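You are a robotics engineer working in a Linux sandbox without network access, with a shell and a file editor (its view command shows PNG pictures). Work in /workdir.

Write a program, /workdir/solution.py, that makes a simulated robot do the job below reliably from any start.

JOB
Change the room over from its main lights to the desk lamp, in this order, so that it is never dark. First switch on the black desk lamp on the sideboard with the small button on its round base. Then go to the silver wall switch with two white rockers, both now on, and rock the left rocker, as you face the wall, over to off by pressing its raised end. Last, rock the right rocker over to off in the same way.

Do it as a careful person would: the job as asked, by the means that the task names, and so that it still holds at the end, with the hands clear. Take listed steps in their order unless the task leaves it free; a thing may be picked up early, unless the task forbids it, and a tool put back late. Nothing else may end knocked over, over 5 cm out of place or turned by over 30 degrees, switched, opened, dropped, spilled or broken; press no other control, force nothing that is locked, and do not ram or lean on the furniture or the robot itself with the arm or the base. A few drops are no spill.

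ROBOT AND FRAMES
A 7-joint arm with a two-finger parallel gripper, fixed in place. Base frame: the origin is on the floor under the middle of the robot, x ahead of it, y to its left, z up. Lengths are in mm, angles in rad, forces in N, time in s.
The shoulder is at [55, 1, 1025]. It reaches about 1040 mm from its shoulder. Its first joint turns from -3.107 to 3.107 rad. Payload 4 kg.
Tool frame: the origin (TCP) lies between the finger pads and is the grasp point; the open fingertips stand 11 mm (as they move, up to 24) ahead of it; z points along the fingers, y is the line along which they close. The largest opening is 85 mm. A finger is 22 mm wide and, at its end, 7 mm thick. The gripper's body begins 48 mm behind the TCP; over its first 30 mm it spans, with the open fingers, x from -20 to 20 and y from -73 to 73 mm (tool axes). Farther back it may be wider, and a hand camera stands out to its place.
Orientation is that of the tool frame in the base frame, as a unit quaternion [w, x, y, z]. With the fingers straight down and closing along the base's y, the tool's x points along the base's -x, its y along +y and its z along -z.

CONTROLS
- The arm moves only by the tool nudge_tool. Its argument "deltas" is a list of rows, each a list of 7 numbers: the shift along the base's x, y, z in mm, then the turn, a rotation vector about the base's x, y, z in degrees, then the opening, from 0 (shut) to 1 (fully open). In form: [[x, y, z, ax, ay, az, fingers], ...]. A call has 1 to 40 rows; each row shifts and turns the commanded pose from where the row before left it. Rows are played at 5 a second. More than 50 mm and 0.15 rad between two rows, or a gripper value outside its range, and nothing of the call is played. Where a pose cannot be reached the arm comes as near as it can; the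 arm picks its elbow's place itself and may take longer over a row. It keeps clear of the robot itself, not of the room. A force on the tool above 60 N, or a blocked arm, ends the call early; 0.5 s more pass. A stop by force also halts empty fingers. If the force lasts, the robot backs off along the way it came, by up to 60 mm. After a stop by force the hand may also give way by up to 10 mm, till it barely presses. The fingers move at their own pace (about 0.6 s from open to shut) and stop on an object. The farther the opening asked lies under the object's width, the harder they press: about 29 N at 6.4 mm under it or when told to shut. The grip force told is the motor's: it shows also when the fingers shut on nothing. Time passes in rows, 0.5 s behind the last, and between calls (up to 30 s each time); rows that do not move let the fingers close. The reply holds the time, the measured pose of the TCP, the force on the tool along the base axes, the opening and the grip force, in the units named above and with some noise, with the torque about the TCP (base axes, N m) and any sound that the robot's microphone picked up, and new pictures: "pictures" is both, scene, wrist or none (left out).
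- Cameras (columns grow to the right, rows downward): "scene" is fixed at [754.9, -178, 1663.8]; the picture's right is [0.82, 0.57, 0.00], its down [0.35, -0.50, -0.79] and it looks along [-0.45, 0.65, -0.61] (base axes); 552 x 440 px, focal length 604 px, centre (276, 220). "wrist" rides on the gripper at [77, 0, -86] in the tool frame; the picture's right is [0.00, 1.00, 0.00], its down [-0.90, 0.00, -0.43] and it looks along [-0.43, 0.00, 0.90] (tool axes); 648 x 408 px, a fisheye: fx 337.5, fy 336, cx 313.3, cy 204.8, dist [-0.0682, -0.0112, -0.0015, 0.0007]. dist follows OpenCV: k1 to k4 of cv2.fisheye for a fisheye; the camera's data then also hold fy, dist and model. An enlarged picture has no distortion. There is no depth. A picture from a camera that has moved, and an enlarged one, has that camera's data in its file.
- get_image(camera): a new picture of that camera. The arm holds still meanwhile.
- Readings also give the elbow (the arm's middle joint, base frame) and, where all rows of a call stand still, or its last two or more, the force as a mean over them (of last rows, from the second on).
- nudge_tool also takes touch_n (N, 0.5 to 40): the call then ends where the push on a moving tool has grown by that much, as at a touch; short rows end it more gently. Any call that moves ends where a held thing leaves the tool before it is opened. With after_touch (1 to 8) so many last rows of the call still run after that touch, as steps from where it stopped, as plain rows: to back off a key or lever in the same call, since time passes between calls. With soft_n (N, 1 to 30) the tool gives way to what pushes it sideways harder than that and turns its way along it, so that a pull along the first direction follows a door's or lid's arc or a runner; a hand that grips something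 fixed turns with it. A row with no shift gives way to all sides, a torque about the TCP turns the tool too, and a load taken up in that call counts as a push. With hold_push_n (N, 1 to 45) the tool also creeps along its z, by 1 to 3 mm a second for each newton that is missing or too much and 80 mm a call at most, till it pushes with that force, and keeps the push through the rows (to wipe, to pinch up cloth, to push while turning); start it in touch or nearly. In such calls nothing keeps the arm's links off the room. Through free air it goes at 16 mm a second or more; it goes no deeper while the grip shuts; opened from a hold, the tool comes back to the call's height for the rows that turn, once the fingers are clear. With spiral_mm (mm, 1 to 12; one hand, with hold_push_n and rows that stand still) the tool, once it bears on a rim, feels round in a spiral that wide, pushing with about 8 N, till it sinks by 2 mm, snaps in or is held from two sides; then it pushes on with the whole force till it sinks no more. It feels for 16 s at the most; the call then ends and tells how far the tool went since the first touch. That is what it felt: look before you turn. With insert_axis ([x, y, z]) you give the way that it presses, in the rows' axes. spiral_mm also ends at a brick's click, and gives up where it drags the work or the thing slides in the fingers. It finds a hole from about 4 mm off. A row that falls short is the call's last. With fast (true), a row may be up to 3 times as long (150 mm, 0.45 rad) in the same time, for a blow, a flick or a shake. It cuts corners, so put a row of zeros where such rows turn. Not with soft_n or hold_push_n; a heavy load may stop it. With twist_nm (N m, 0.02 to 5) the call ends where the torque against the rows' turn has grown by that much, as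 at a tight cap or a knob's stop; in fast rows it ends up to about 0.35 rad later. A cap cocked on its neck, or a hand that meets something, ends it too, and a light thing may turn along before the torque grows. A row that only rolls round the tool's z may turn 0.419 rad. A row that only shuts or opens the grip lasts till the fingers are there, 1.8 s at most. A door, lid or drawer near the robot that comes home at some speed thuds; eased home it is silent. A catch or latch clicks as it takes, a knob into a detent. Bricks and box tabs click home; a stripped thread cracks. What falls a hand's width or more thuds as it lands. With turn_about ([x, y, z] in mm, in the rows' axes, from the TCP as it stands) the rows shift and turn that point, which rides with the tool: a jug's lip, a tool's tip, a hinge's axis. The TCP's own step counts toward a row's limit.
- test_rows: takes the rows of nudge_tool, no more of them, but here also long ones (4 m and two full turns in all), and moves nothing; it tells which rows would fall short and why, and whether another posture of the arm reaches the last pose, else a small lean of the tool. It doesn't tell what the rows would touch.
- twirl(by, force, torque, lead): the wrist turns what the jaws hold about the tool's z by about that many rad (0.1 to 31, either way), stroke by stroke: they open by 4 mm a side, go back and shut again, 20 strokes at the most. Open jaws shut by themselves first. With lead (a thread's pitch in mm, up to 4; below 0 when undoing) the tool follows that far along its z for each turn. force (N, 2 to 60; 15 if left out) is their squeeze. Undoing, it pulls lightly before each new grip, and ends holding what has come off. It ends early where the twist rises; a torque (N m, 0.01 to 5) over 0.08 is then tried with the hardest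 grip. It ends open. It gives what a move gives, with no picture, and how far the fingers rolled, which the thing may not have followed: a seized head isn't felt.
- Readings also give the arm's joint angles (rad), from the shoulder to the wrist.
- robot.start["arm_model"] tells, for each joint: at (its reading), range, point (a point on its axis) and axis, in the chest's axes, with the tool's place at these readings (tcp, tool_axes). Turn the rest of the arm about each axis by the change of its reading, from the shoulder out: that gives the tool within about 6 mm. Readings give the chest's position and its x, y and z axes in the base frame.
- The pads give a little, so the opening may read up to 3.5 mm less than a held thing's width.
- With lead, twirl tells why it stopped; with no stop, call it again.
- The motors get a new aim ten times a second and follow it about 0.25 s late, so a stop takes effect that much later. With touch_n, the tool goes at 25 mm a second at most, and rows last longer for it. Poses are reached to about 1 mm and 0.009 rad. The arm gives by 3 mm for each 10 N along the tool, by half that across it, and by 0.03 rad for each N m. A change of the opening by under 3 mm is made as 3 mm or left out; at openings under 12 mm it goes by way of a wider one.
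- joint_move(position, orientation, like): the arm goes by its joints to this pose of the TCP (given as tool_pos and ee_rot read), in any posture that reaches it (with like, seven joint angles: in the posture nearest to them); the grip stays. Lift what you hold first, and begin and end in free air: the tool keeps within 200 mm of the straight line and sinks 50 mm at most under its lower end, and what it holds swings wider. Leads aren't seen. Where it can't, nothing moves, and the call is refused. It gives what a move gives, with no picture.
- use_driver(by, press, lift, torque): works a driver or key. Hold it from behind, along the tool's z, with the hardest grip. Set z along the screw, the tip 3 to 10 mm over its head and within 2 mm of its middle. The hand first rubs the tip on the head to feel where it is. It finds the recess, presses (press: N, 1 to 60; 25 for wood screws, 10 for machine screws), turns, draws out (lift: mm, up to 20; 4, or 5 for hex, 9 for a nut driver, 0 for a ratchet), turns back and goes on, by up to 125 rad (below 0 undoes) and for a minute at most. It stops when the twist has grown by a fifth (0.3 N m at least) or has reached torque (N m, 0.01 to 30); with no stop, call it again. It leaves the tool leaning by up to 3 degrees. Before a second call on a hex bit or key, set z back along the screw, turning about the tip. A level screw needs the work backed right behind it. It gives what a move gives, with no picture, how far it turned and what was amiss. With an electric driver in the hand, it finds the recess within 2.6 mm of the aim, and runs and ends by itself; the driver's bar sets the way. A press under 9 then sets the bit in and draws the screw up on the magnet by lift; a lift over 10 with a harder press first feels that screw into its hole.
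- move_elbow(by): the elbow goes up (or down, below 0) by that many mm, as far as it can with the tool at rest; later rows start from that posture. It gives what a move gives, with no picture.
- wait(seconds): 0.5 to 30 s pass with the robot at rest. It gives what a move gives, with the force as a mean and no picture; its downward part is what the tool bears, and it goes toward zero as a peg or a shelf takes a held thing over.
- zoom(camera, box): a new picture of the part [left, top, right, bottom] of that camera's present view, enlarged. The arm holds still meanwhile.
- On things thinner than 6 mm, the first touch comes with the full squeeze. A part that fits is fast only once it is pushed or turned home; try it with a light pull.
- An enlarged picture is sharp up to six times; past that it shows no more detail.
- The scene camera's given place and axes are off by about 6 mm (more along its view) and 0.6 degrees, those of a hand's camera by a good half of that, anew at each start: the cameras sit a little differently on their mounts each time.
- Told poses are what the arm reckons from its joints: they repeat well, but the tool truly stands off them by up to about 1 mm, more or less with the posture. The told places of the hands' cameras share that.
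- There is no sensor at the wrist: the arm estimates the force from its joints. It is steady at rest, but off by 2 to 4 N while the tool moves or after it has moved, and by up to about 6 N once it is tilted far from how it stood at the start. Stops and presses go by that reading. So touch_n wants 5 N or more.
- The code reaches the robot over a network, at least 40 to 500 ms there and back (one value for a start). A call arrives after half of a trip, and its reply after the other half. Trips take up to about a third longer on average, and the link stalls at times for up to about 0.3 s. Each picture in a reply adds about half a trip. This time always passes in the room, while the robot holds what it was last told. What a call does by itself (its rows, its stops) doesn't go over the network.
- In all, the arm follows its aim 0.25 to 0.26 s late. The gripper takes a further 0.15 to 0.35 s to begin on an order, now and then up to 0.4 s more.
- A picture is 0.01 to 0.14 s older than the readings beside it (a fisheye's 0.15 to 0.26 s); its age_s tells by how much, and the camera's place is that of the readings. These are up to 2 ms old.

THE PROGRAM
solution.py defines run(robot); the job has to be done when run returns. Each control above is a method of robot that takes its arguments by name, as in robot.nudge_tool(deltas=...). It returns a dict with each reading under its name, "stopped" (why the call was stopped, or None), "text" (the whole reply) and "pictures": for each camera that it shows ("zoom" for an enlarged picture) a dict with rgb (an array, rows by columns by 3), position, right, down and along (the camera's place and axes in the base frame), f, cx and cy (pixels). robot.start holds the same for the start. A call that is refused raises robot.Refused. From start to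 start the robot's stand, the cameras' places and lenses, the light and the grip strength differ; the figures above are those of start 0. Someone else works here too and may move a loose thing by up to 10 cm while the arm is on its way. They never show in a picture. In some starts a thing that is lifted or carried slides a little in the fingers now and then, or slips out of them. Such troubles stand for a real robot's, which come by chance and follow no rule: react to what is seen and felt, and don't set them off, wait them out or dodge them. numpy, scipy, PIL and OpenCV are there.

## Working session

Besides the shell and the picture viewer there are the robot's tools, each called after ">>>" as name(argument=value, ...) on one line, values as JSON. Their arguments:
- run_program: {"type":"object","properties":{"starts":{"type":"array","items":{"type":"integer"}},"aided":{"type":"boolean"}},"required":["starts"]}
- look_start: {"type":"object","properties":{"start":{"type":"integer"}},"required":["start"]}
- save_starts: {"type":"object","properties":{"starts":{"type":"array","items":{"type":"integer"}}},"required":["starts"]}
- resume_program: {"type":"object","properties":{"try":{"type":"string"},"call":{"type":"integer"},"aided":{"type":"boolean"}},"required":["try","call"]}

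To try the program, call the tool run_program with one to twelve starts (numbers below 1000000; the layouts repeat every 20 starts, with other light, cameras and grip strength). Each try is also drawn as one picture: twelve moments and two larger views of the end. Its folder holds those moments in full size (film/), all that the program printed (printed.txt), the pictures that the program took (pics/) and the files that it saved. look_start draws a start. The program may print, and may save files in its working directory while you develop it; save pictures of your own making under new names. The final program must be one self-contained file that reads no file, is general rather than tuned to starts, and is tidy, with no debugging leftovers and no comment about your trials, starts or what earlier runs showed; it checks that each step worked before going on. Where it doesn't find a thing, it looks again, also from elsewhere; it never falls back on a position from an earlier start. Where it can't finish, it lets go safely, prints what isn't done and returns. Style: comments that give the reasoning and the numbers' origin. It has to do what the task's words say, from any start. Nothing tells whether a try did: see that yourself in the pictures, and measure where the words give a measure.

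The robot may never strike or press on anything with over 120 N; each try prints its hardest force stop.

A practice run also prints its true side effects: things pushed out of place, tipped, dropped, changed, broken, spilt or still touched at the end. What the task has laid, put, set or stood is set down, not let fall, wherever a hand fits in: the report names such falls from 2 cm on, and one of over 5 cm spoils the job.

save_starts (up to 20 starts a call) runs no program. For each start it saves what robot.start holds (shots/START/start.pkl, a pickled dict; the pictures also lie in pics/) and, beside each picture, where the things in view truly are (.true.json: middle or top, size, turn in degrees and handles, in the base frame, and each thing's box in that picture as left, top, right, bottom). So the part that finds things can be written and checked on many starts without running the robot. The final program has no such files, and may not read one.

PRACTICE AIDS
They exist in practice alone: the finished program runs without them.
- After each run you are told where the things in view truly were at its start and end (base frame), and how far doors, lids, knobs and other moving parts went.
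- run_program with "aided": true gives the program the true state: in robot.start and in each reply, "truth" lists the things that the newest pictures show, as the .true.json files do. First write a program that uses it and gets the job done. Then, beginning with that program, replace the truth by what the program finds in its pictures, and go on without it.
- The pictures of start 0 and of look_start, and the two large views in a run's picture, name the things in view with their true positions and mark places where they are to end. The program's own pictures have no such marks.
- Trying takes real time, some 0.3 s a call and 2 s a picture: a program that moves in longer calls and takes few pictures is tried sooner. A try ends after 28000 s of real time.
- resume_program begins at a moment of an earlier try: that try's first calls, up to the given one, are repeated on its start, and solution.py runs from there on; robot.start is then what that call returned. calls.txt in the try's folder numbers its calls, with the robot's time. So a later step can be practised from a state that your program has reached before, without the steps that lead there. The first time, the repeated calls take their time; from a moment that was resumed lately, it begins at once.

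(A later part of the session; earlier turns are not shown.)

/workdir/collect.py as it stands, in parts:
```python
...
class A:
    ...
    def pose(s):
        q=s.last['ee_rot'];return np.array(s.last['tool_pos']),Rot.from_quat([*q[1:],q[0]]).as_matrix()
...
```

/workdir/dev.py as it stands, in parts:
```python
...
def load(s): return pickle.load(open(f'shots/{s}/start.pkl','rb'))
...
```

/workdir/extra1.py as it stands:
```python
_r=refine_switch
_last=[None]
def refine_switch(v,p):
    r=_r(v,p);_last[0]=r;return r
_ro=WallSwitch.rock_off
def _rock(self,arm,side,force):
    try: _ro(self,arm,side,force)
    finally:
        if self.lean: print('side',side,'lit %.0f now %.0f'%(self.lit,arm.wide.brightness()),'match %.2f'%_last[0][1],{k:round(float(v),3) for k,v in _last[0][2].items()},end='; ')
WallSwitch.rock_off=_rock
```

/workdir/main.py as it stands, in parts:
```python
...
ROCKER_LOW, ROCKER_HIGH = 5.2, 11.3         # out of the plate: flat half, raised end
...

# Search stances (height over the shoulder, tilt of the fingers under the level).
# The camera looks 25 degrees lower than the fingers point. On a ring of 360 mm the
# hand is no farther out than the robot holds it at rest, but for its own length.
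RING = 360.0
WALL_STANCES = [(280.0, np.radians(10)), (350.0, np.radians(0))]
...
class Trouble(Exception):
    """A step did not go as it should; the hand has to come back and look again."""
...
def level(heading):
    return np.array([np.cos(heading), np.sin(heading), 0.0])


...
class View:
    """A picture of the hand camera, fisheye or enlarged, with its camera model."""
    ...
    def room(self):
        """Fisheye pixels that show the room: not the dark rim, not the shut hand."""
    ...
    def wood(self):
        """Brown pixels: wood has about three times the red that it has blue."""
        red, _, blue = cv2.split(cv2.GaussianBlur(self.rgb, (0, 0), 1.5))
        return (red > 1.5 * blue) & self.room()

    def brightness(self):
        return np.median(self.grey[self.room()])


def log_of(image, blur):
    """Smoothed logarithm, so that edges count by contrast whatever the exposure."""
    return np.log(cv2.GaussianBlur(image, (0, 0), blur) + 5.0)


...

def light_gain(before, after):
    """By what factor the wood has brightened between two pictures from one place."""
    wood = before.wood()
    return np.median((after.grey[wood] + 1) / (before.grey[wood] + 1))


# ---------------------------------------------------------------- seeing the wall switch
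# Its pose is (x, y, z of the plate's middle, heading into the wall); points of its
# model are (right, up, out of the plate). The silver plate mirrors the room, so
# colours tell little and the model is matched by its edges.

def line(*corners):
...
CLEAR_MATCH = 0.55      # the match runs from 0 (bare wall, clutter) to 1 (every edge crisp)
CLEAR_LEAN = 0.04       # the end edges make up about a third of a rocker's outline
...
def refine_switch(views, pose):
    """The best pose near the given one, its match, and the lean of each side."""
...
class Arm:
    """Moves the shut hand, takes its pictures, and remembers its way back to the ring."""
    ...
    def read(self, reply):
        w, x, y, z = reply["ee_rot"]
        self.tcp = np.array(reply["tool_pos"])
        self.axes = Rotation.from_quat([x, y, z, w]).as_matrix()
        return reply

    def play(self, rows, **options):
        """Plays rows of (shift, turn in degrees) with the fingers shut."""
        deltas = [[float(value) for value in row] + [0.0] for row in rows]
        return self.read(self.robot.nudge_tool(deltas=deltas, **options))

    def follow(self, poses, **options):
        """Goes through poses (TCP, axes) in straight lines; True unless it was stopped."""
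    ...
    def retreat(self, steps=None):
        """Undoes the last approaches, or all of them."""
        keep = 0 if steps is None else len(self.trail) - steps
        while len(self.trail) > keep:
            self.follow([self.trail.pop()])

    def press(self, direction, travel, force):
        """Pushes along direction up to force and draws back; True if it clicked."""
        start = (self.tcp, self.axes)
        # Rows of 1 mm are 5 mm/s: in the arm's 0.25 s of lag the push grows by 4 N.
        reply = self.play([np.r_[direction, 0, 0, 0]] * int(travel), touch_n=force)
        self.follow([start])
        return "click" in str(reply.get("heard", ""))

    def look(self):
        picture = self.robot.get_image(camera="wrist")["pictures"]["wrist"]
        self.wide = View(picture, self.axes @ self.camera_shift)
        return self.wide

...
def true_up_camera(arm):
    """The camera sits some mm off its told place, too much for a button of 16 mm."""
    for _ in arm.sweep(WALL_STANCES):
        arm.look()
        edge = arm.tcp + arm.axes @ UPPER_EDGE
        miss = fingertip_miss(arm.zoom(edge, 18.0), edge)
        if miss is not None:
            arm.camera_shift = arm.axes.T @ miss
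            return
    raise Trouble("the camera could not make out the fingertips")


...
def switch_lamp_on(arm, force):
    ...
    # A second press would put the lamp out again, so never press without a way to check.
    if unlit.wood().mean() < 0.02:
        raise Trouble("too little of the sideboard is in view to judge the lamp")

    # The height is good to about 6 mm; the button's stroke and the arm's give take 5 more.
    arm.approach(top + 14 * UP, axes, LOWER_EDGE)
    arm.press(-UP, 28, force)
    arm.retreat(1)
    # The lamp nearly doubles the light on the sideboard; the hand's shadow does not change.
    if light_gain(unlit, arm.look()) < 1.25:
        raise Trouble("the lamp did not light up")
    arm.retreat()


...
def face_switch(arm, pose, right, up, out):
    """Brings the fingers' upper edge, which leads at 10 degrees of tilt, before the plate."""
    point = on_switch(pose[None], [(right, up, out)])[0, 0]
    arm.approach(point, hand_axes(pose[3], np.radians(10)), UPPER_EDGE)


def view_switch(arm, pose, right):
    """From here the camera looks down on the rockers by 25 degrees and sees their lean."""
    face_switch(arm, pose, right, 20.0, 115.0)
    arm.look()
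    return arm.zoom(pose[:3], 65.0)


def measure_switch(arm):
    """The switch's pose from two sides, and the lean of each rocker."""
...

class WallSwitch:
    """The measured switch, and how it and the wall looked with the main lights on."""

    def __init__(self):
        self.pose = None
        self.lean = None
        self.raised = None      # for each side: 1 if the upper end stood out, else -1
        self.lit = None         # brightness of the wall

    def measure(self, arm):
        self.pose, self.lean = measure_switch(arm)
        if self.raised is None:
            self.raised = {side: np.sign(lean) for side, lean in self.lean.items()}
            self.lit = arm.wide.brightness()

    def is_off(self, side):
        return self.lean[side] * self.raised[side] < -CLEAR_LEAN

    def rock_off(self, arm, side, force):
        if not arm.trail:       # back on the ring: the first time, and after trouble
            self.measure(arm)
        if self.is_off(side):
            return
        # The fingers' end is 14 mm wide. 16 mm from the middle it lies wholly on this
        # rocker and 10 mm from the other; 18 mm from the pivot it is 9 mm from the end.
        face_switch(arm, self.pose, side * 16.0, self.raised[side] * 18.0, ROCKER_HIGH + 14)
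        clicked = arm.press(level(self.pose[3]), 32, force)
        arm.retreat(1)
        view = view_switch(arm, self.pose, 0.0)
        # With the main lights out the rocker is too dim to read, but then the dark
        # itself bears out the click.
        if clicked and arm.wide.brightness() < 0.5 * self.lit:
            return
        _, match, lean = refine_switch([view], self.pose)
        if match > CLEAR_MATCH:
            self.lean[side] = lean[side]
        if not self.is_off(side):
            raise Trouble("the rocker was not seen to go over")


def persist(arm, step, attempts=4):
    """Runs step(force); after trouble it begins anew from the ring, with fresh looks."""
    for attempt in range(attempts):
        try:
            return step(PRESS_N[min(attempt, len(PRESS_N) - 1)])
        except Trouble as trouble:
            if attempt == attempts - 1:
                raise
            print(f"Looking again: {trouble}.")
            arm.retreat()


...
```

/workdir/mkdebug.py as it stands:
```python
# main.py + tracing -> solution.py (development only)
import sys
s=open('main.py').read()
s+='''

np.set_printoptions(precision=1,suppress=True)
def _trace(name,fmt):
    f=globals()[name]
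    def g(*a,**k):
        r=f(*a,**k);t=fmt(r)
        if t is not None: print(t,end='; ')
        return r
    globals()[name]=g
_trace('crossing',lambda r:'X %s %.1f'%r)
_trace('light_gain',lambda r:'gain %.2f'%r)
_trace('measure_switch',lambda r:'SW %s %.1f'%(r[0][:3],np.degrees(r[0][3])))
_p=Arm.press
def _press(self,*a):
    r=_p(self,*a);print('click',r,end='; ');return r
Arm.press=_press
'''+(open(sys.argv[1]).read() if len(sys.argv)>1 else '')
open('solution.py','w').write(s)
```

View /workdir/runs/007_start4/film.png

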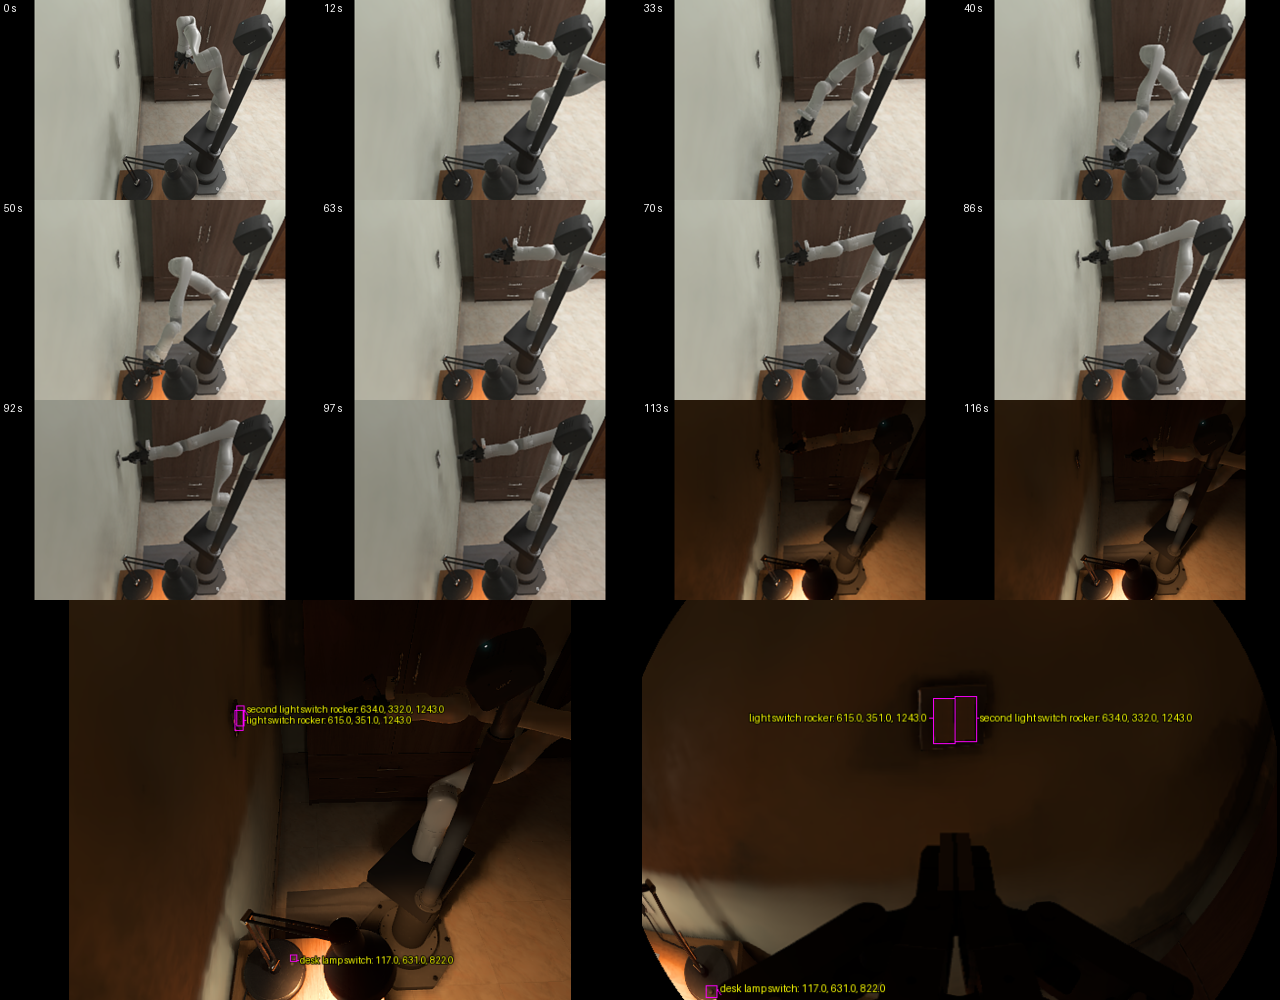

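```bash
cd /workdir && cat runs/007_start4/calls.txt | cut -c1-200; ls runs/007_start4/pics runs/007_start4/film
```

```text
1 1.4 s nudge_tool
2 12.1 s joint_move
3 14.0 s nudge_tool
4 14.2 s get_image
5 14.6 s zoom
6 16.7 s nudge_tool
7 16.9 s get_image
8 20.5 s nudge_tool
9 20.7 s get_image
10 21.5 s zoom
11 32.5 s nudge_tool
12 32.8 s get_image
13 33.3 s zoom
14 40.5 s nudge_tool
15 40.7 s get_image
16 41.0 s zoom
17 44.3 s nudge_tool
18 50.0 s nudge_tool
19 50.9 s nudge_tool
20 52.0 s nudge_tool
21 52.2 s get_image
22 54.4 s nudge_tool
23 56.7 s nudge_tool
24 60.0 s nudge_tool
25 60.2 s get_image
26 60.7 s zoom
27 63.2 s nudge_tool
28 70.0 s nudge_tool
29 70.3 s get_image
30 70.6 s zoom
31 77.6 s nudge_tool
32 77.8 s get_image
33 78.1 s zoom
34 86.2 s nudge_tool
35 91.1 s nudge_tool
36 92.0 s nudge_tool
37 93.7 s nudge_tool
38 97.0 s nudge_tool
39 97.2 s get_image
40 97.5 s zoom
41 102.2 s nudge_tool
42 107.0 s nudge_tool
43 107.9 s nudge_tool
44 109.2 s nudge_tool
45 110.2 s nudge_tool
46 110.4 s get_image
47 110.7 s zoom
48 111.8 s nudge_tool
49 113.0 s nudge_tool
50 114.5 s nudge_tool
51 116.4 s nudge_tool
runs/007_start4/film:
00_0s.png
01_12s.png
02_33s.png
03_40s.png
04_50s.png
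05_63s.png
06_70s.png
07_86s.png
08_92s.png
09_97s.png
10_113s.png
11_116s.png

runs/007_start4/pics:
000_scene.json
000_scene.png
000_wrist.json
000_wrist.png
005_wrist.json
005_wrist.png
006_zoom.json
006_zoom.png
008_wrist.json
008_wrist.png
011_wrist.json
011_wrist.png
012_zoom.json
012_zoom.png
015_wrist.json
015_wrist.png
016_zoom.json
016_zoom.png
019_wrist.json
019_wrist.png
020_zoom.json
020_zoom.png
026_wrist.json
026_wrist.png
031_wrist.json
031_wrist.png
032_zoom.json
032_zoom.png
037_wrist.json
037_wrist.png
038_zoom.json
038_zoom.png
041_wrist.json
041_wrist.png
042_zoom.json
042_zoom.png
050_wrist.json
050_wrist.png
052_zoom.json
052_zoom.png
059_wrist.json
059_wrist.png
060_zoom.json
060_zoom.png
```

```bash
cd /workdir && python3 - <<'EOF'
s=open('main.py').read()
def rep(a,b):
    global s
    assert s.count(a)==1,(s.count(a),a)
    s=s.replace(a,b)
rep('''    # The lamp nearly doubles the light on the sideboard; the hand's shadow does not change.
    if light_gain(unlit, arm.look()) < 1.25:''','''    # The lamp adds half or more to the light on the sideboard. With the hand and its
    # shadow back in the same place, nothing else changes it by over a few per cent.
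    if light_gain(unlit, arm.look()) < 1.15:''')
rep('''    raise Trouble("the camera could not make out the fingertips")
''','''    # Each press is checked, and 6 mm off the fingers still miss the other rocker.
    print("The fingertips could not be made out; going by the camera's told place.")
''')
a=s.index('class WallSwitch:'); b=s.index('def persist(')
s=s[:a]+'''class WallSwitch:
    """The measured switch, and which end of each rocker stood raised while it was on."""

    def __init__(self):
        self.pose = None
        self.lean = None
        self.raised = None      # for each side: 1 for the upper end, -1 for the lower

    def is_off(self, side):
        return self.lean[side] * self.raised[side] < -CLEAR_LEAN

    def rock_off(self, arm, side, force):
        if not arm.trail:       # back on the ring: the first time, and after trouble
            self.pose, self.lean = measure_switch(arm)
            self.raised = self.raised or {s: np.sign(lean) for s, lean in self.lean.items()}
        if self.is_off(side):
            return
        before = arm.wide.brightness()
        # The fingers' end is 14 mm wide. 16 mm from the middle it lies wholly on this
        # rocker and 10 mm from the other; 18 mm from the pivot it is 9 mm from the end.
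        face_switch(arm, self.pose, side * 16.0, self.raised[side] * 18.0, ROCKER_HIGH + 14)
        # 14 mm of air and 6 mm of stroke; the rest is for the arm's give and a depth error.
        arm.press(level(self.pose[3]), 32, force)
        arm.retreat(1)
        view = view_switch(arm, self.pose, 0.0)
        # Once the main lights are out the rocker is too dim to read, but the wall
        # losing most of its light shows just as well that it went over.
        if arm.wide.brightness() < 0.5 * before:
            return
        _, match, lean = refine_switch([view], self.pose)
        if match > CLEAR_MATCH:
            self.lean[side] = lean[side]
        if not self.is_off(side):
            raise Trouble("the rocker was not seen to go over")


'''+s[b:]
rep('''        """Pushes along direction up to force and draws back; True if it clicked."""''','''        """Pushes along direction, by travel or up to force, and draws back."""''')
rep('''        reply = self.play([np.r_[direction, 0, 0, 0]] * int(travel), touch_n=force)
        self.follow([start])
        return "click" in str(reply.get("heard", ""))
''','''        self.play([np.r_[direction, 0, 0, 0]] * int(travel), touch_n=force)
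        self.follow([start])
''')
open('main.py','w').write(s)
EOF
cat > extra2.py <<'EOF'
# fault injection: every first press of a step is aimed wrongly
_n={'lamp':0,'sw':0,'search':0}
_ap=Arm.approach
_sl=search_lamp
def search_lamp(arm):
    b,t=_sl(arm);_n['search']+=1
    if _n['search']==1:
        d=np.array([70.,-40,0]);print('inject lamp shift',end='; ');return b+d,t+d
    return b,t
_p2=Arm.press
def _press2(self,direction,travel,force):
    if direction[2]<-0.5:
        _n['lamp']+=1
        if _n['lamp']==1:
            print('inject miss',end='; ');self.follow([(self.tcp+self.axes[:,1]*20,self.axes)])
    else:
        _n['sw']+=1
        if _n['sw'] in (1,3):
            print('inject short',end='; ');travel=6
    return _p2(self,direction,travel,force)
Arm.press=_press2
EOF
cat extra1.py | sed 's/self.lit,arm/0,arm/' >> extra2.py
python3 mkdebug.py extra2.py && python3 -c "import solution"
```

```text
(no output)
```

>>> run_program(starts=[8,9])

```text
start 8: the program ran to its end; ended at 260 s after 120 calls; force stops 0; side effects: none; picture: runs/008_start8/film.png
truly, at the start (base frame, mm): desk lamp switch middle [117.0, 631.0, 822.0], slid to -0.0 (shut 0.0, open 2.0); light switch rocker middle [615.0, 351.0, 1243.0], turned to 7.0 degrees (shut -7.0, open 7.0); second light switch rocker middle [634.0, 332.0, 1243.0], turned to 7.0 degrees (shut -7.0, open 7.0)
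truly, at the end (base frame, mm): desk lamp switch middle [117.0, 631.0, 822.0], slid to -0.0 (shut 0.0, open 2.0); light switch rocker middle [615.0, 351.0, 1243.0], turned to -7.0 degrees (shut -7.0, open 7.0); second light switch rocker middle [634.0, 332.0, 1243.0], turned to -7.0 degrees (shut -7.0, open 7.0)
truly, parts that move: desk lamp switch slides from 0 (shut) to 2 (open) mm: -0 at the start, -0 to 2 on the way, -0 at the end; light switch rocker turns from -7 (shut) to 7 (open) degrees: 7 at the start, -7 to 7 on the way, -7 at the end; second light switch rocker turns from -7 (shut) to 7 (open) degrees: 7 at the start, -7 to 7 on the way, -7 at the end
inject lamp shift; Looking again: the lamp is not where it was seen.
X [116.7 632.2 826.7] 0.1; inject miss; click None; gain 0.94; Looking again: the lamp did not light up.
X [116.8 631.8 827.4] 0.1; click None; gain 1.86; Done: switch on the desk lamp.
X [ 630.2  348.3 1244.1] 0.1; SW [ 630.1  348.3 1243.9] 45.4; inject short; click None; side -1 lit 0 now 166 match 0.79 {-1: 0.193, 1: 0.201}; Looking again: the rocker was not seen to go over.
X [ 629.4  347.8 1244.5] 0.0; SW [ 629.6  348.  1244.3] 45.5; click None; side -1 lit 0 now 132 match 0.80 {-1: -0.272, 1: 0.206}; Done: rock the left rocker to off.
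inject short; click None; side 1 lit 0 now 139 match 0.80 {-1: -0.286, 1: 0.195}; Looking again: the rocker was not seen to go over.
X [ 629.6  348.6 1244.5] 0.2; SW [ 629.4  348.5 1244.5] 44.7; click None; side 1 lit 0 now 22 match 0.81 {-1: -0.346, 1: 0.244}; Done: rock the right rocker to off.

start 9: the program ran to its end; ended at 272 s after 121 calls; force stops 0; side effects: none; picture: runs/008_start9/film.png
truly, at the start (base frame, mm): desk lamp switch middle [188.0, 701.0, 822.0], slid to -0.0 (shut 0.0, open 2.0); light switch rocker middle [686.0, 422.0, 1243.0], turned to 7.0 degrees (shut -7.0, open 7.0); second light switch rocker middle [705.0, 403.0, 1243.0], turned to 7.0 degrees (shut -7.0, open 7.0)
truly, at the end (base frame, mm): desk lamp switch middle [188.0, 701.0, 822.0], slid to -0.0 (shut 0.0, open 2.0); light switch rocker middle [686.0, 422.0, 1243.0], turned to -7.0 degrees (shut -7.0, open 7.0); second light switch rocker middle [705.0, 403.0, 1243.0], turned to -7.0 degrees (shut -7.0, open 7.0)
truly, parts that move: desk lamp switch slides from 0 (shut) to 2 (open) mm: -0 at the start, -0 to 1.9 on the way, -0 at the end; light switch rocker turns from -7 (shut) to 7 (open) degrees: 7 at the start, -7 to 7 on the way, -7 at the end; second light switch rocker turns from -7 (shut) to 7 (open) degrees: 7 at the start, -7 to 7 on the way, -7 at the end
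inject lamp shift; Looking again: the lamp is not where it was seen.
X [189.  702.4 825.1] 0.3; inject miss; click None; gain 0.90; Looking again: the lamp did not light up.
X [188.6 703.  824.7] 0.3; click None; gain 1.59; Done: switch on the desk lamp.
X [ 701.7  418.5 1243.9] 0.2; SW [ 701.8  418.6 1243.7] 44.9; inject short; click None; side -1 lit 0 now 173 match 0.79 {-1: 0.184, 1: 0.192}; Looking again: the rocker was not seen to go over.
X [ 701.8  418.6 1243.7] 0.1; SW [ 701.8  418.7 1243.7] 44.7; click None; side -1 lit 0 now 128 match 0.83 {-1: -0.256, 1: 0.203}; Done: rock the left rocker to off.
inject short; click None; side 1 lit 0 now 125 match 0.83 {-1: -0.254, 1: 0.2}; Looking again: the rocker was not seen to go over.
X [ 702.2  419.3 1243.6] 0.4; SW [ 701.7  418.8 1243.9] 44.2; click None; side 1 lit 0 now 19 match 0.83 {-1: -0.339, 1: 0.242}; Done: rock the right rocker to off.
```

```bash
cd /workdir && cat > t5.py <<'EOF'
import json,glob,numpy as np
from PIL import Image
import os
rows=[]
for d in sorted(glob.glob('runs/00[5-8]_start*')):
    fs=sorted(glob.glob(d+'/pics/*_wrist.json'))
    P=[(f,json.load(open(f))) for f in fs]
    out=[]
    for i,(f,a) in enumerate(P):
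        for g,b in P[i+1:]:
            if 'position' not in a or 'position' not in b: continue
            if np.linalg.norm(np.subtract(a['position'],b['position']))<3 and np.dot(a['along'],b['along'])>0.9995:
                A=np.array(Image.open(f[:-4]+'png').convert('RGB'),float).mean(2);B=np.array(Image.open(g[:-4]+'png').convert('RGB'),float).mean(2)
                m=A>25
                r=(B[m]+1)/(A[m]+1)
                out.append('%s>%s %.2f/%.2f/%.2f'%(os.path.basename(f)[:3],os.path.basename(g)[:3],*np.percentile(r,[10,50,90])))
                break
    print(d,out)
EOF
python3 t5.py
```

```text
runs/005_start0 ['014>028 1.00/1.05/1.86', '018>025 0.98/1.12/1.90', '042>048 0.80/0.87/0.94', '048>054 0.11/0.15/0.23']
runs/005_start1 ['014>028 1.00/1.06/1.80', '018>025 0.93/1.10/1.79', '042>049 0.71/0.78/0.85', '049>055 0.12/0.16/0.26']
runs/005_start11 ['014>027 0.94/1.00/1.71', '017>024 0.86/0.98/1.70', '041>047 0.62/0.69/0.75', '047>053 0.13/0.17/0.26']
runs/005_start12 ['014>028 0.96/1.01/1.68', '018>025 0.99/1.18/1.80', '043>049 0.77/0.83/0.90', '049>055 0.12/0.17/0.26']
runs/005_start15 ['014>027 1.04/1.08/1.82', '017>024 1.02/1.21/1.88', '041>047 0.73/0.79/0.87', '047>053 0.09/0.15/0.25']
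runs/005_start17 ['014>028 0.93/0.98/1.65', '018>025 0.97/1.12/1.88', '042>049 0.72/0.79/0.85', '049>055 0.11/0.16/0.25']
runs/005_start2 ['014>027 0.95/1.02/1.73', '017>024 1.05/1.21/2.00', '041>047 0.54/0.81/0.88', '047>053 0.02/0.04/0.10']
runs/005_start3 ['014>028 0.95/0.99/1.69', '018>025 0.94/1.08/1.77', '042>049 0.75/0.81/0.89', '049>055 0.11/0.15/0.24']
runs/006_start10 ['019>026 1.02/1.20/1.86']
runs/006_start13 ['019>026 1.01/1.18/1.91']
runs/006_start19 ['020>027 0.96/1.13/1.88']
runs/006_start6 ['019>026 1.04/1.22/1.95']
runs/007_start14 ['005>031 0.98/1.02/1.11', '019>026 1.03/1.19/2.06', '050>059 0.13/0.18/0.28']
runs/007_start4 ['005>031 1.07/1.10/1.18', '019>026 1.03/1.20/2.03', '050>059 0.12/0.16/0.26']
runs/007_start5 ['005>033 1.11/1.13/1.18', '020>027 0.99/1.14/1.84', '053>062 0.10/0.16/0.25']
runs/007_start7 ['005>034 1.06/1.08/1.13', '020>029 0.95/1.11/1.86', '054>063 0.10/0.15/0.24']
runs/008_start8 ['005>066 0.92/0.95/0.97', '008>020 0.79/0.84/0.86', '011>022 0.90/0.94/0.97', '020>043 1.08/1.11/1.17', '022>046 1.00/1.04/1.10', '026>050 0.91/0.95/0.97', '030>038 0.90/0.94/0.98', '038>054 0.84/0.89/0.92', '054>061 1.11/1.29/2.19', '066>091 1.02/1.04/1.07', '071>096 0.92/0.94/0.96', '075>100 1.15/1.17/1.20', '085>108 0.72/0.79/0.86', '091>124 0.73/0.79/0.87', '108>116 1.03/1.06/1.08']
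runs/008_start9 ['005>067 1.04/1.06/1.10', '008>021 0.94/0.97/0.99', '021>044 0.93/0.97/1.00', '023>047 0.87/0.91/0.93', '031>039 0.86/0.90/0.93', '039>055 1.02/1.08/1.15', '055>062 0.91/1.05/1.69', '067>091 0.89/0.92/0.94', '084>108 0.52/0.73/0.79', '091>124 0.53/0.74/0.82', '108>116 0.96/0.98/1.00', '116>140 0.10/0.18/0.47']
```

View /workdir/runs/008_start9/film.png

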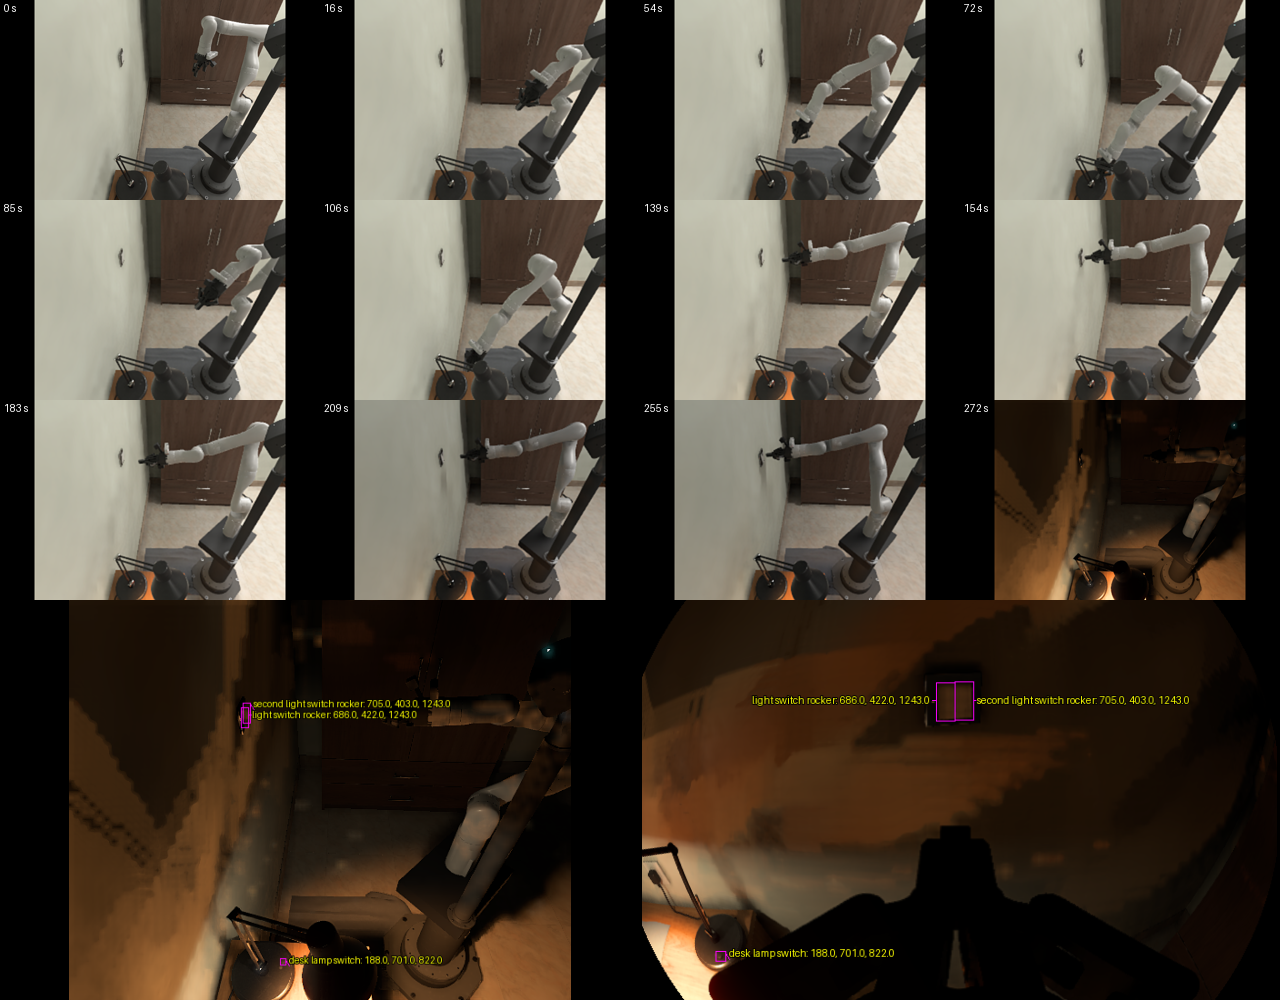

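```bash
cd /workdir && python3 - <<'EOF'
s=open('main.py').read()
def rep(a,b):
    global s
    assert s.count(a)==1,(s.count(a),a)
    s=s.replace(a,b)
a=s.index('def light_gain'); b=s.index('# ---------------------------------------------------------------- seeing the wall switch')
s=s[:a]+'''def light_gain(before, after):
    """By what factor the wood has brightened between two pictures from one place.

    The exposure wavers by some 15 per cent from picture to picture, so the part of
    the room that gained least, out of the lamp's beam, serves as the standard.
    """
    gain = np.exp(log_of(after.grey, 2.0) - log_of(before.grey, 2.0))
    return np.median(gain[before.wood()]) / np.percentile(gain[before.room()], 10)


'''+s[b:]
rep('''    # The lamp adds half or more to the light on the sideboard. With the hand and its
    # shadow back in the same place, nothing else changes it by over a few per cent.
    if light_gain(unlit, arm.look()) < 1.15:''','''    # The hand and its shadow are back in the same place, so only the lamp can change the
    # light on the sideboard. It adds half or more; the test lies midway.
    if light_gain(unlit, arm.look()) < 1.25:''')
open('main.py','w').write(s)
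EOF
cat > t6.py <<'EOF'
import json,glob,numpy as np,os
from PIL import Image
import main as M
def V(f):
    p=json.load(open(f));p['rgb']=np.array(Image.open(f[:-4]+'png').convert('RGB'));return M.View(p,np.zeros(3))
for d in sorted(glob.glob('runs/00[5-8]_start*')):
    fs=sorted(glob.glob(d+'/pics/*_wrist.json'))
    P=[(f,json.load(open(f))) for f in fs]
    out=[]
    for i,(f,a) in enumerate(P):
        for g,b in P[i+1:]:
            if 'position' not in a or 'position' not in b or a['position'][2]>1050: continue
            if np.linalg.norm(np.subtract(a['position'],b['position']))<3 and np.dot(a['along'],b['along'])>0.9995:
                A,B=V(f),V(g)
                out.append('%s>%s %.2f (rev %.2f) wood %.2f'%(os.path.basename(f)[:3],os.path.basename(g)[:3],M.light_gain(A,B),M.light_gain(B,A),A.wood().mean()))
                break
    print(d,out)
EOF
python3 t6.py
```

```text
runs/005_start0 ['018>025 1.72 (rev 1.11) wood 0.26']
runs/005_start1 ['018>025 1.68 (rev 1.09) wood 0.26']
runs/005_start11 ['017>024 1.68 (rev 1.16) wood 0.25']
runs/005_start12 ['018>025 1.64 (rev 1.09) wood 0.25']
runs/005_start15 ['017>024 1.69 (rev 1.08) wood 0.25']
runs/005_start17 ['018>025 1.68 (rev 1.16) wood 0.25']
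runs/005_start2 ['017>024 1.70 (rev 1.09) wood 0.25']
runs/005_start3 ['018>025 1.70 (rev 1.09) wood 0.26']
runs/006_start10 ['019>026 1.66 (rev 1.09) wood 0.25']
runs/006_start13 ['019>026 1.68 (rev 1.09) wood 0.25']
runs/006_start19 ['020>027 1.71 (rev 1.14) wood 0.25']
runs/006_start6 ['019>026 1.69 (rev 1.08) wood 0.25']
runs/007_start14 ['019>026 1.73 (rev 1.13) wood 0.26']
runs/007_start4 ['019>026 1.61 (rev 1.20) wood 0.25']
runs/007_start5 ['020>027 1.69 (rev 1.08) wood 0.25']
runs/007_start7 ['020>029 1.73 (rev 1.14) wood 0.26']
runs/008_start8 ['030>038 1.02 (rev 1.02) wood 0.26', '038>054 1.03 (rev 1.02) wood 0.26', '054>061 1.62 (rev 1.21) wood 0.26']
runs/008_start9 ['031>039 1.02 (rev 1.01) wood 0.26', '039>055 1.04 (rev 1.04) wood 0.26', '055>062 1.71 (rev 1.09) wood 0.26']
```

```bash
cd /workdir && sed -i 's/if light_gain(unlit, arm.look()) < 1.25:/if light_gain(unlit, arm.look()) < 1.35:/; s/It adds half or more; the test lies midway./It adds about two thirds; the test lies midway./' main.py && python3 - <<'EOF'
s=open('/workdir/main.py').read()
a='''# Search stances (height over the shoulder, tilt of the fingers under the level).
# The camera looks 25 degrees lower than the fingers point. On a ring of 360 mm the
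# hand is no farther out than the robot holds it at rest, but for its own length.
'''
b='''# Search stances (height over the shoulder, tilt of the fingers under the level).
# The camera looks 25 degrees lower than the fingers point. A ring of 360 mm, a third
# of the reach, keeps the hand near the robot's own body while the room is unknown.
'''
assert a in s
open('/workdir/main.py','w').write(s.replace(a,b))
EOF
cp main.py solution.py && python3 -m pyflakes solution.py; awk 'length>100' solution.py; sed -n '/^# -* the job/,$p' solution.py
```

```text
        if not self.follow([self.ring_pose(*s) for s in np.linspace(self.stance, goal, count + 1)[1:]]):
# ---------------------------------------------------------------- the job

def true_up_camera(arm):
    """The camera sits some mm off its told place, too much for a button of 16 mm."""
    for _ in arm.sweep(WALL_STANCES):
        arm.look()
        edge = arm.tcp + arm.axes @ UPPER_EDGE
        miss = fingertip_miss(arm.zoom(edge, 18.0), edge)
        if miss is not None:
            arm.camera_shift = arm.axes.T @ miss
            return
    # Each press is checked, and 6 mm off the fingers still miss the other rocker.
    print("The fingertips could not be made out; going by the camera's told place.")


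def sight_lamp(arm):
    """The base's middle and the button, from the present place; None if unseen."""
    base = find_base(arm.look())
    if base is None:
        return None
    button = find_button(arm.zoom(base, BASE_RADIUS + 15), base + BUTTON_RISE * UP,
                         BUTTON_OFFSET - 14, BUTTON_OFFSET + 14)
    return None if button is None else (base, button)


def search_lamp(arm):
    """Looks round for the lamp and ends facing it; its base and button to about 15 mm."""
    for stance in arm.sweep(TABLE_STANCES):
        base = find_base(arm.look())
        if base is not None:
            arm.swing(azimuth(base - arm.shoulder), stance)
            lamp = sight_lamp(arm)
            if lamp is not None:
                return lamp
    raise Trouble("the lamp and its button were not found")


def switch_lamp_on(arm, force):
    base, button = search_lamp(arm)
    # The lamp's arm and shade hang over the button, to the left as one looks across it
    # to the post. So the hand comes in at a slant, 15 to 75 degrees from the right of
    # that line. At 50 degrees of tilt the camera is right over the fingers' lower edge.
    to_post = azimuth(base - button)
    heading = to_post + np.clip(wrapped(azimuth(button - arm.shoulder) - to_post),
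                                np.radians(15), np.radians(75))
    axes = hand_axes(heading, np.radians(50))
    forward, right = level(heading), axes[:, 1]

    # Two sights about 20 degrees apart give the button's place. They also show
    # whether anybody has moved the lamp since the search.
    arm.approach(button - 150 * forward + 60 * right + 130 * UP, axes, LOWER_EDGE)
    lamp = sight_lamp(arm)
    if lamp is None or np.linalg.norm(lamp[1] - button) > 35:
        raise Trouble("the lamp is not where it was seen")
    button = lamp[1]
    sights = [(arm.wide.eye, button)]

    # From 50 mm short of it, the button is just in view past the fingers.
    arm.approach(button - 50 * forward + 40 * UP, axes, LOWER_EDGE)
    unlit = arm.look()
    seen = find_button(arm.zoom(button, 40.0), button, 0.0, 18.0)
    if seen is None:
        raise Trouble("the button is not where it was seen")
    top, miss = crossing(sights + [(unlit.eye, seen)])
    if miss > 1.5 or np.linalg.norm(top - button) > 20:
        raise Trouble("the two sights of the button disagree")
    # A second press would put the lamp out again, so never press without a way to check.
    if unlit.wood().mean() < 0.02:
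        raise Trouble("too little of the sideboard is in view to judge the lamp")

    # The height is good to about 6 mm; the button's stroke and the arm's give take 5 more.
    arm.approach(top + 14 * UP, axes, LOWER_EDGE)
    arm.press(-UP, 28, force)
    arm.retreat(1)
    # The hand and its shadow are back in the same place, so only the lamp can change the
    # light on the sideboard. It adds about two thirds; the test lies midway.
    if light_gain(unlit, arm.look()) < 1.35:
        raise Trouble("the lamp did not light up")
    arm.retreat()


def search_switch(arm):
    """Looks round for the wall switch and ends facing it; its pose to about 25 mm."""
    for stance in arm.sweep(WALL_STANCES):
        for place in switch_candidates(arm.look())[:3]:
            pose = fit_switch(arm.zoom(place, 80.0), place)
            if pose is not None:
                arm.swing(azimuth(pose[:3] - arm.shoulder), stance)
                return pose
    raise Trouble("the wall switch was not found")


def face_switch(arm, pose, right, up, out):
    """Brings the fingers' upper edge, which leads at 10 degrees of tilt, before the plate."""
    point = on_switch(pose[None], [(right, up, out)])[0, 0]
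    arm.approach(point, hand_axes(pose[3], np.radians(10)), UPPER_EDGE)


def view_switch(arm, pose, right):
    """From here the camera looks down on the rockers by 25 degrees and sees their lean."""
    face_switch(arm, pose, right, 20.0, 115.0)
    arm.look()
    return arm.zoom(pose[:3], 65.0)


def measure_switch(arm):
    """The switch's pose from two sides, and the lean of each rocker."""
    pose = search_switch(arm)
    views, sights = [], []
    for right in (-60.0, 60.0):
        views.append(view_switch(arm, pose, right))
        seen = fit_switch(views[-1], pose[:3])
        if seen is None:
            raise Trouble("the wall switch is not where it was seen")
        sights.append((views[-1].eye, seen[:3]))
    middle, _ = crossing(sights)
    pose, match, lean = max((refine_switch(views, np.r_[middle, seen[3] + turn])
                             for turn in np.radians([-5, 0, 5])), key=lambda fit: fit[1])
    if match < CLEAR_MATCH or min(map(abs, lean.values())) < CLEAR_LEAN:
        raise Trouble("the rockers could not be made out")
    return pose, lean


class WallSwitch:
    """The measured switch, and which end of each rocker stood raised while it was on."""

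    def __init__(self):
        self.pose = None
        self.lean = None
        self.raised = None      # for each side: 1 for the upper end, -1 for the lower

    def is_off(self, side):
        return self.lean[side] * self.raised[side] < -CLEAR_LEAN

    def rock_off(self, arm, side, force):
        if not arm.trail:       # back on the ring: the first time, and after trouble
            self.pose, self.lean = measure_switch(arm)
            self.raised = self.raised or {s: np.sign(lean) for s, lean in self.lean.items()}
        if self.is_off(side):
            return
        before = arm.wide.brightness()
        # The fingers' end is 14 mm wide. 16 mm from the middle it lies wholly on this
        # rocker and 10 mm from the other; 18 mm from the pivot it is 9 mm from the end.
        face_switch(arm, self.pose, side * 16.0, self.raised[side] * 18.0, ROCKER_HIGH + 14)
        # 14 mm of air and 6 mm of stroke; the rest is for the arm's give and a depth error.
        arm.press(level(self.pose[3]), 32, force)
        arm.retreat(1)
        view = view_switch(arm, self.pose, 0.0)
        # Once the main lights are out the rocker is too dim to read, but the wall
        # losing most of its light shows just as well that it went over.
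        if arm.wide.brightness() < 0.5 * before:
            return
        _, match, lean = refine_switch([view], self.pose)
        if match > CLEAR_MATCH:
            self.lean[side] = lean[side]
        if not self.is_off(side):
            raise Trouble("the rocker was not seen to go over")


def persist(arm, step, attempts=4):
    """Runs step(force); after trouble it begins anew from the ring, with fresh looks."""
    for attempt in range(attempts):
        try:
            return step(PRESS_N[min(attempt, len(PRESS_N) - 1)])
        except Trouble as trouble:
            if attempt == attempts - 1:
                raise
            print(f"Looking again: {trouble}.")
            arm.retreat()


def run(robot):
    arm, switch = Arm(robot), WallSwitch()
    steps = [("switch on the desk lamp", lambda force: switch_lamp_on(arm, force)),
             ("rock the left rocker to off", lambda force: switch.rock_off(arm, LEFT, force)),
             ("rock the right rocker to off", lambda force: switch.rock_off(arm, RIGHT, force))]
    try:
        arm.unfold()
        true_up_camera(arm)
        # A step that fails ends the job, so the main lights stay on if the lamp is off.
        while steps:
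            persist(arm, steps[0][1])
            print(f"Done: {steps.pop(0)[0]}.")
    except (Trouble, robot.Refused) as trouble:
        print(f"Stopped: {trouble}. Not done: {'; '.join(name for name, _ in steps)}.")
    arm.retreat()
python3.13: No module named pyflakes
```

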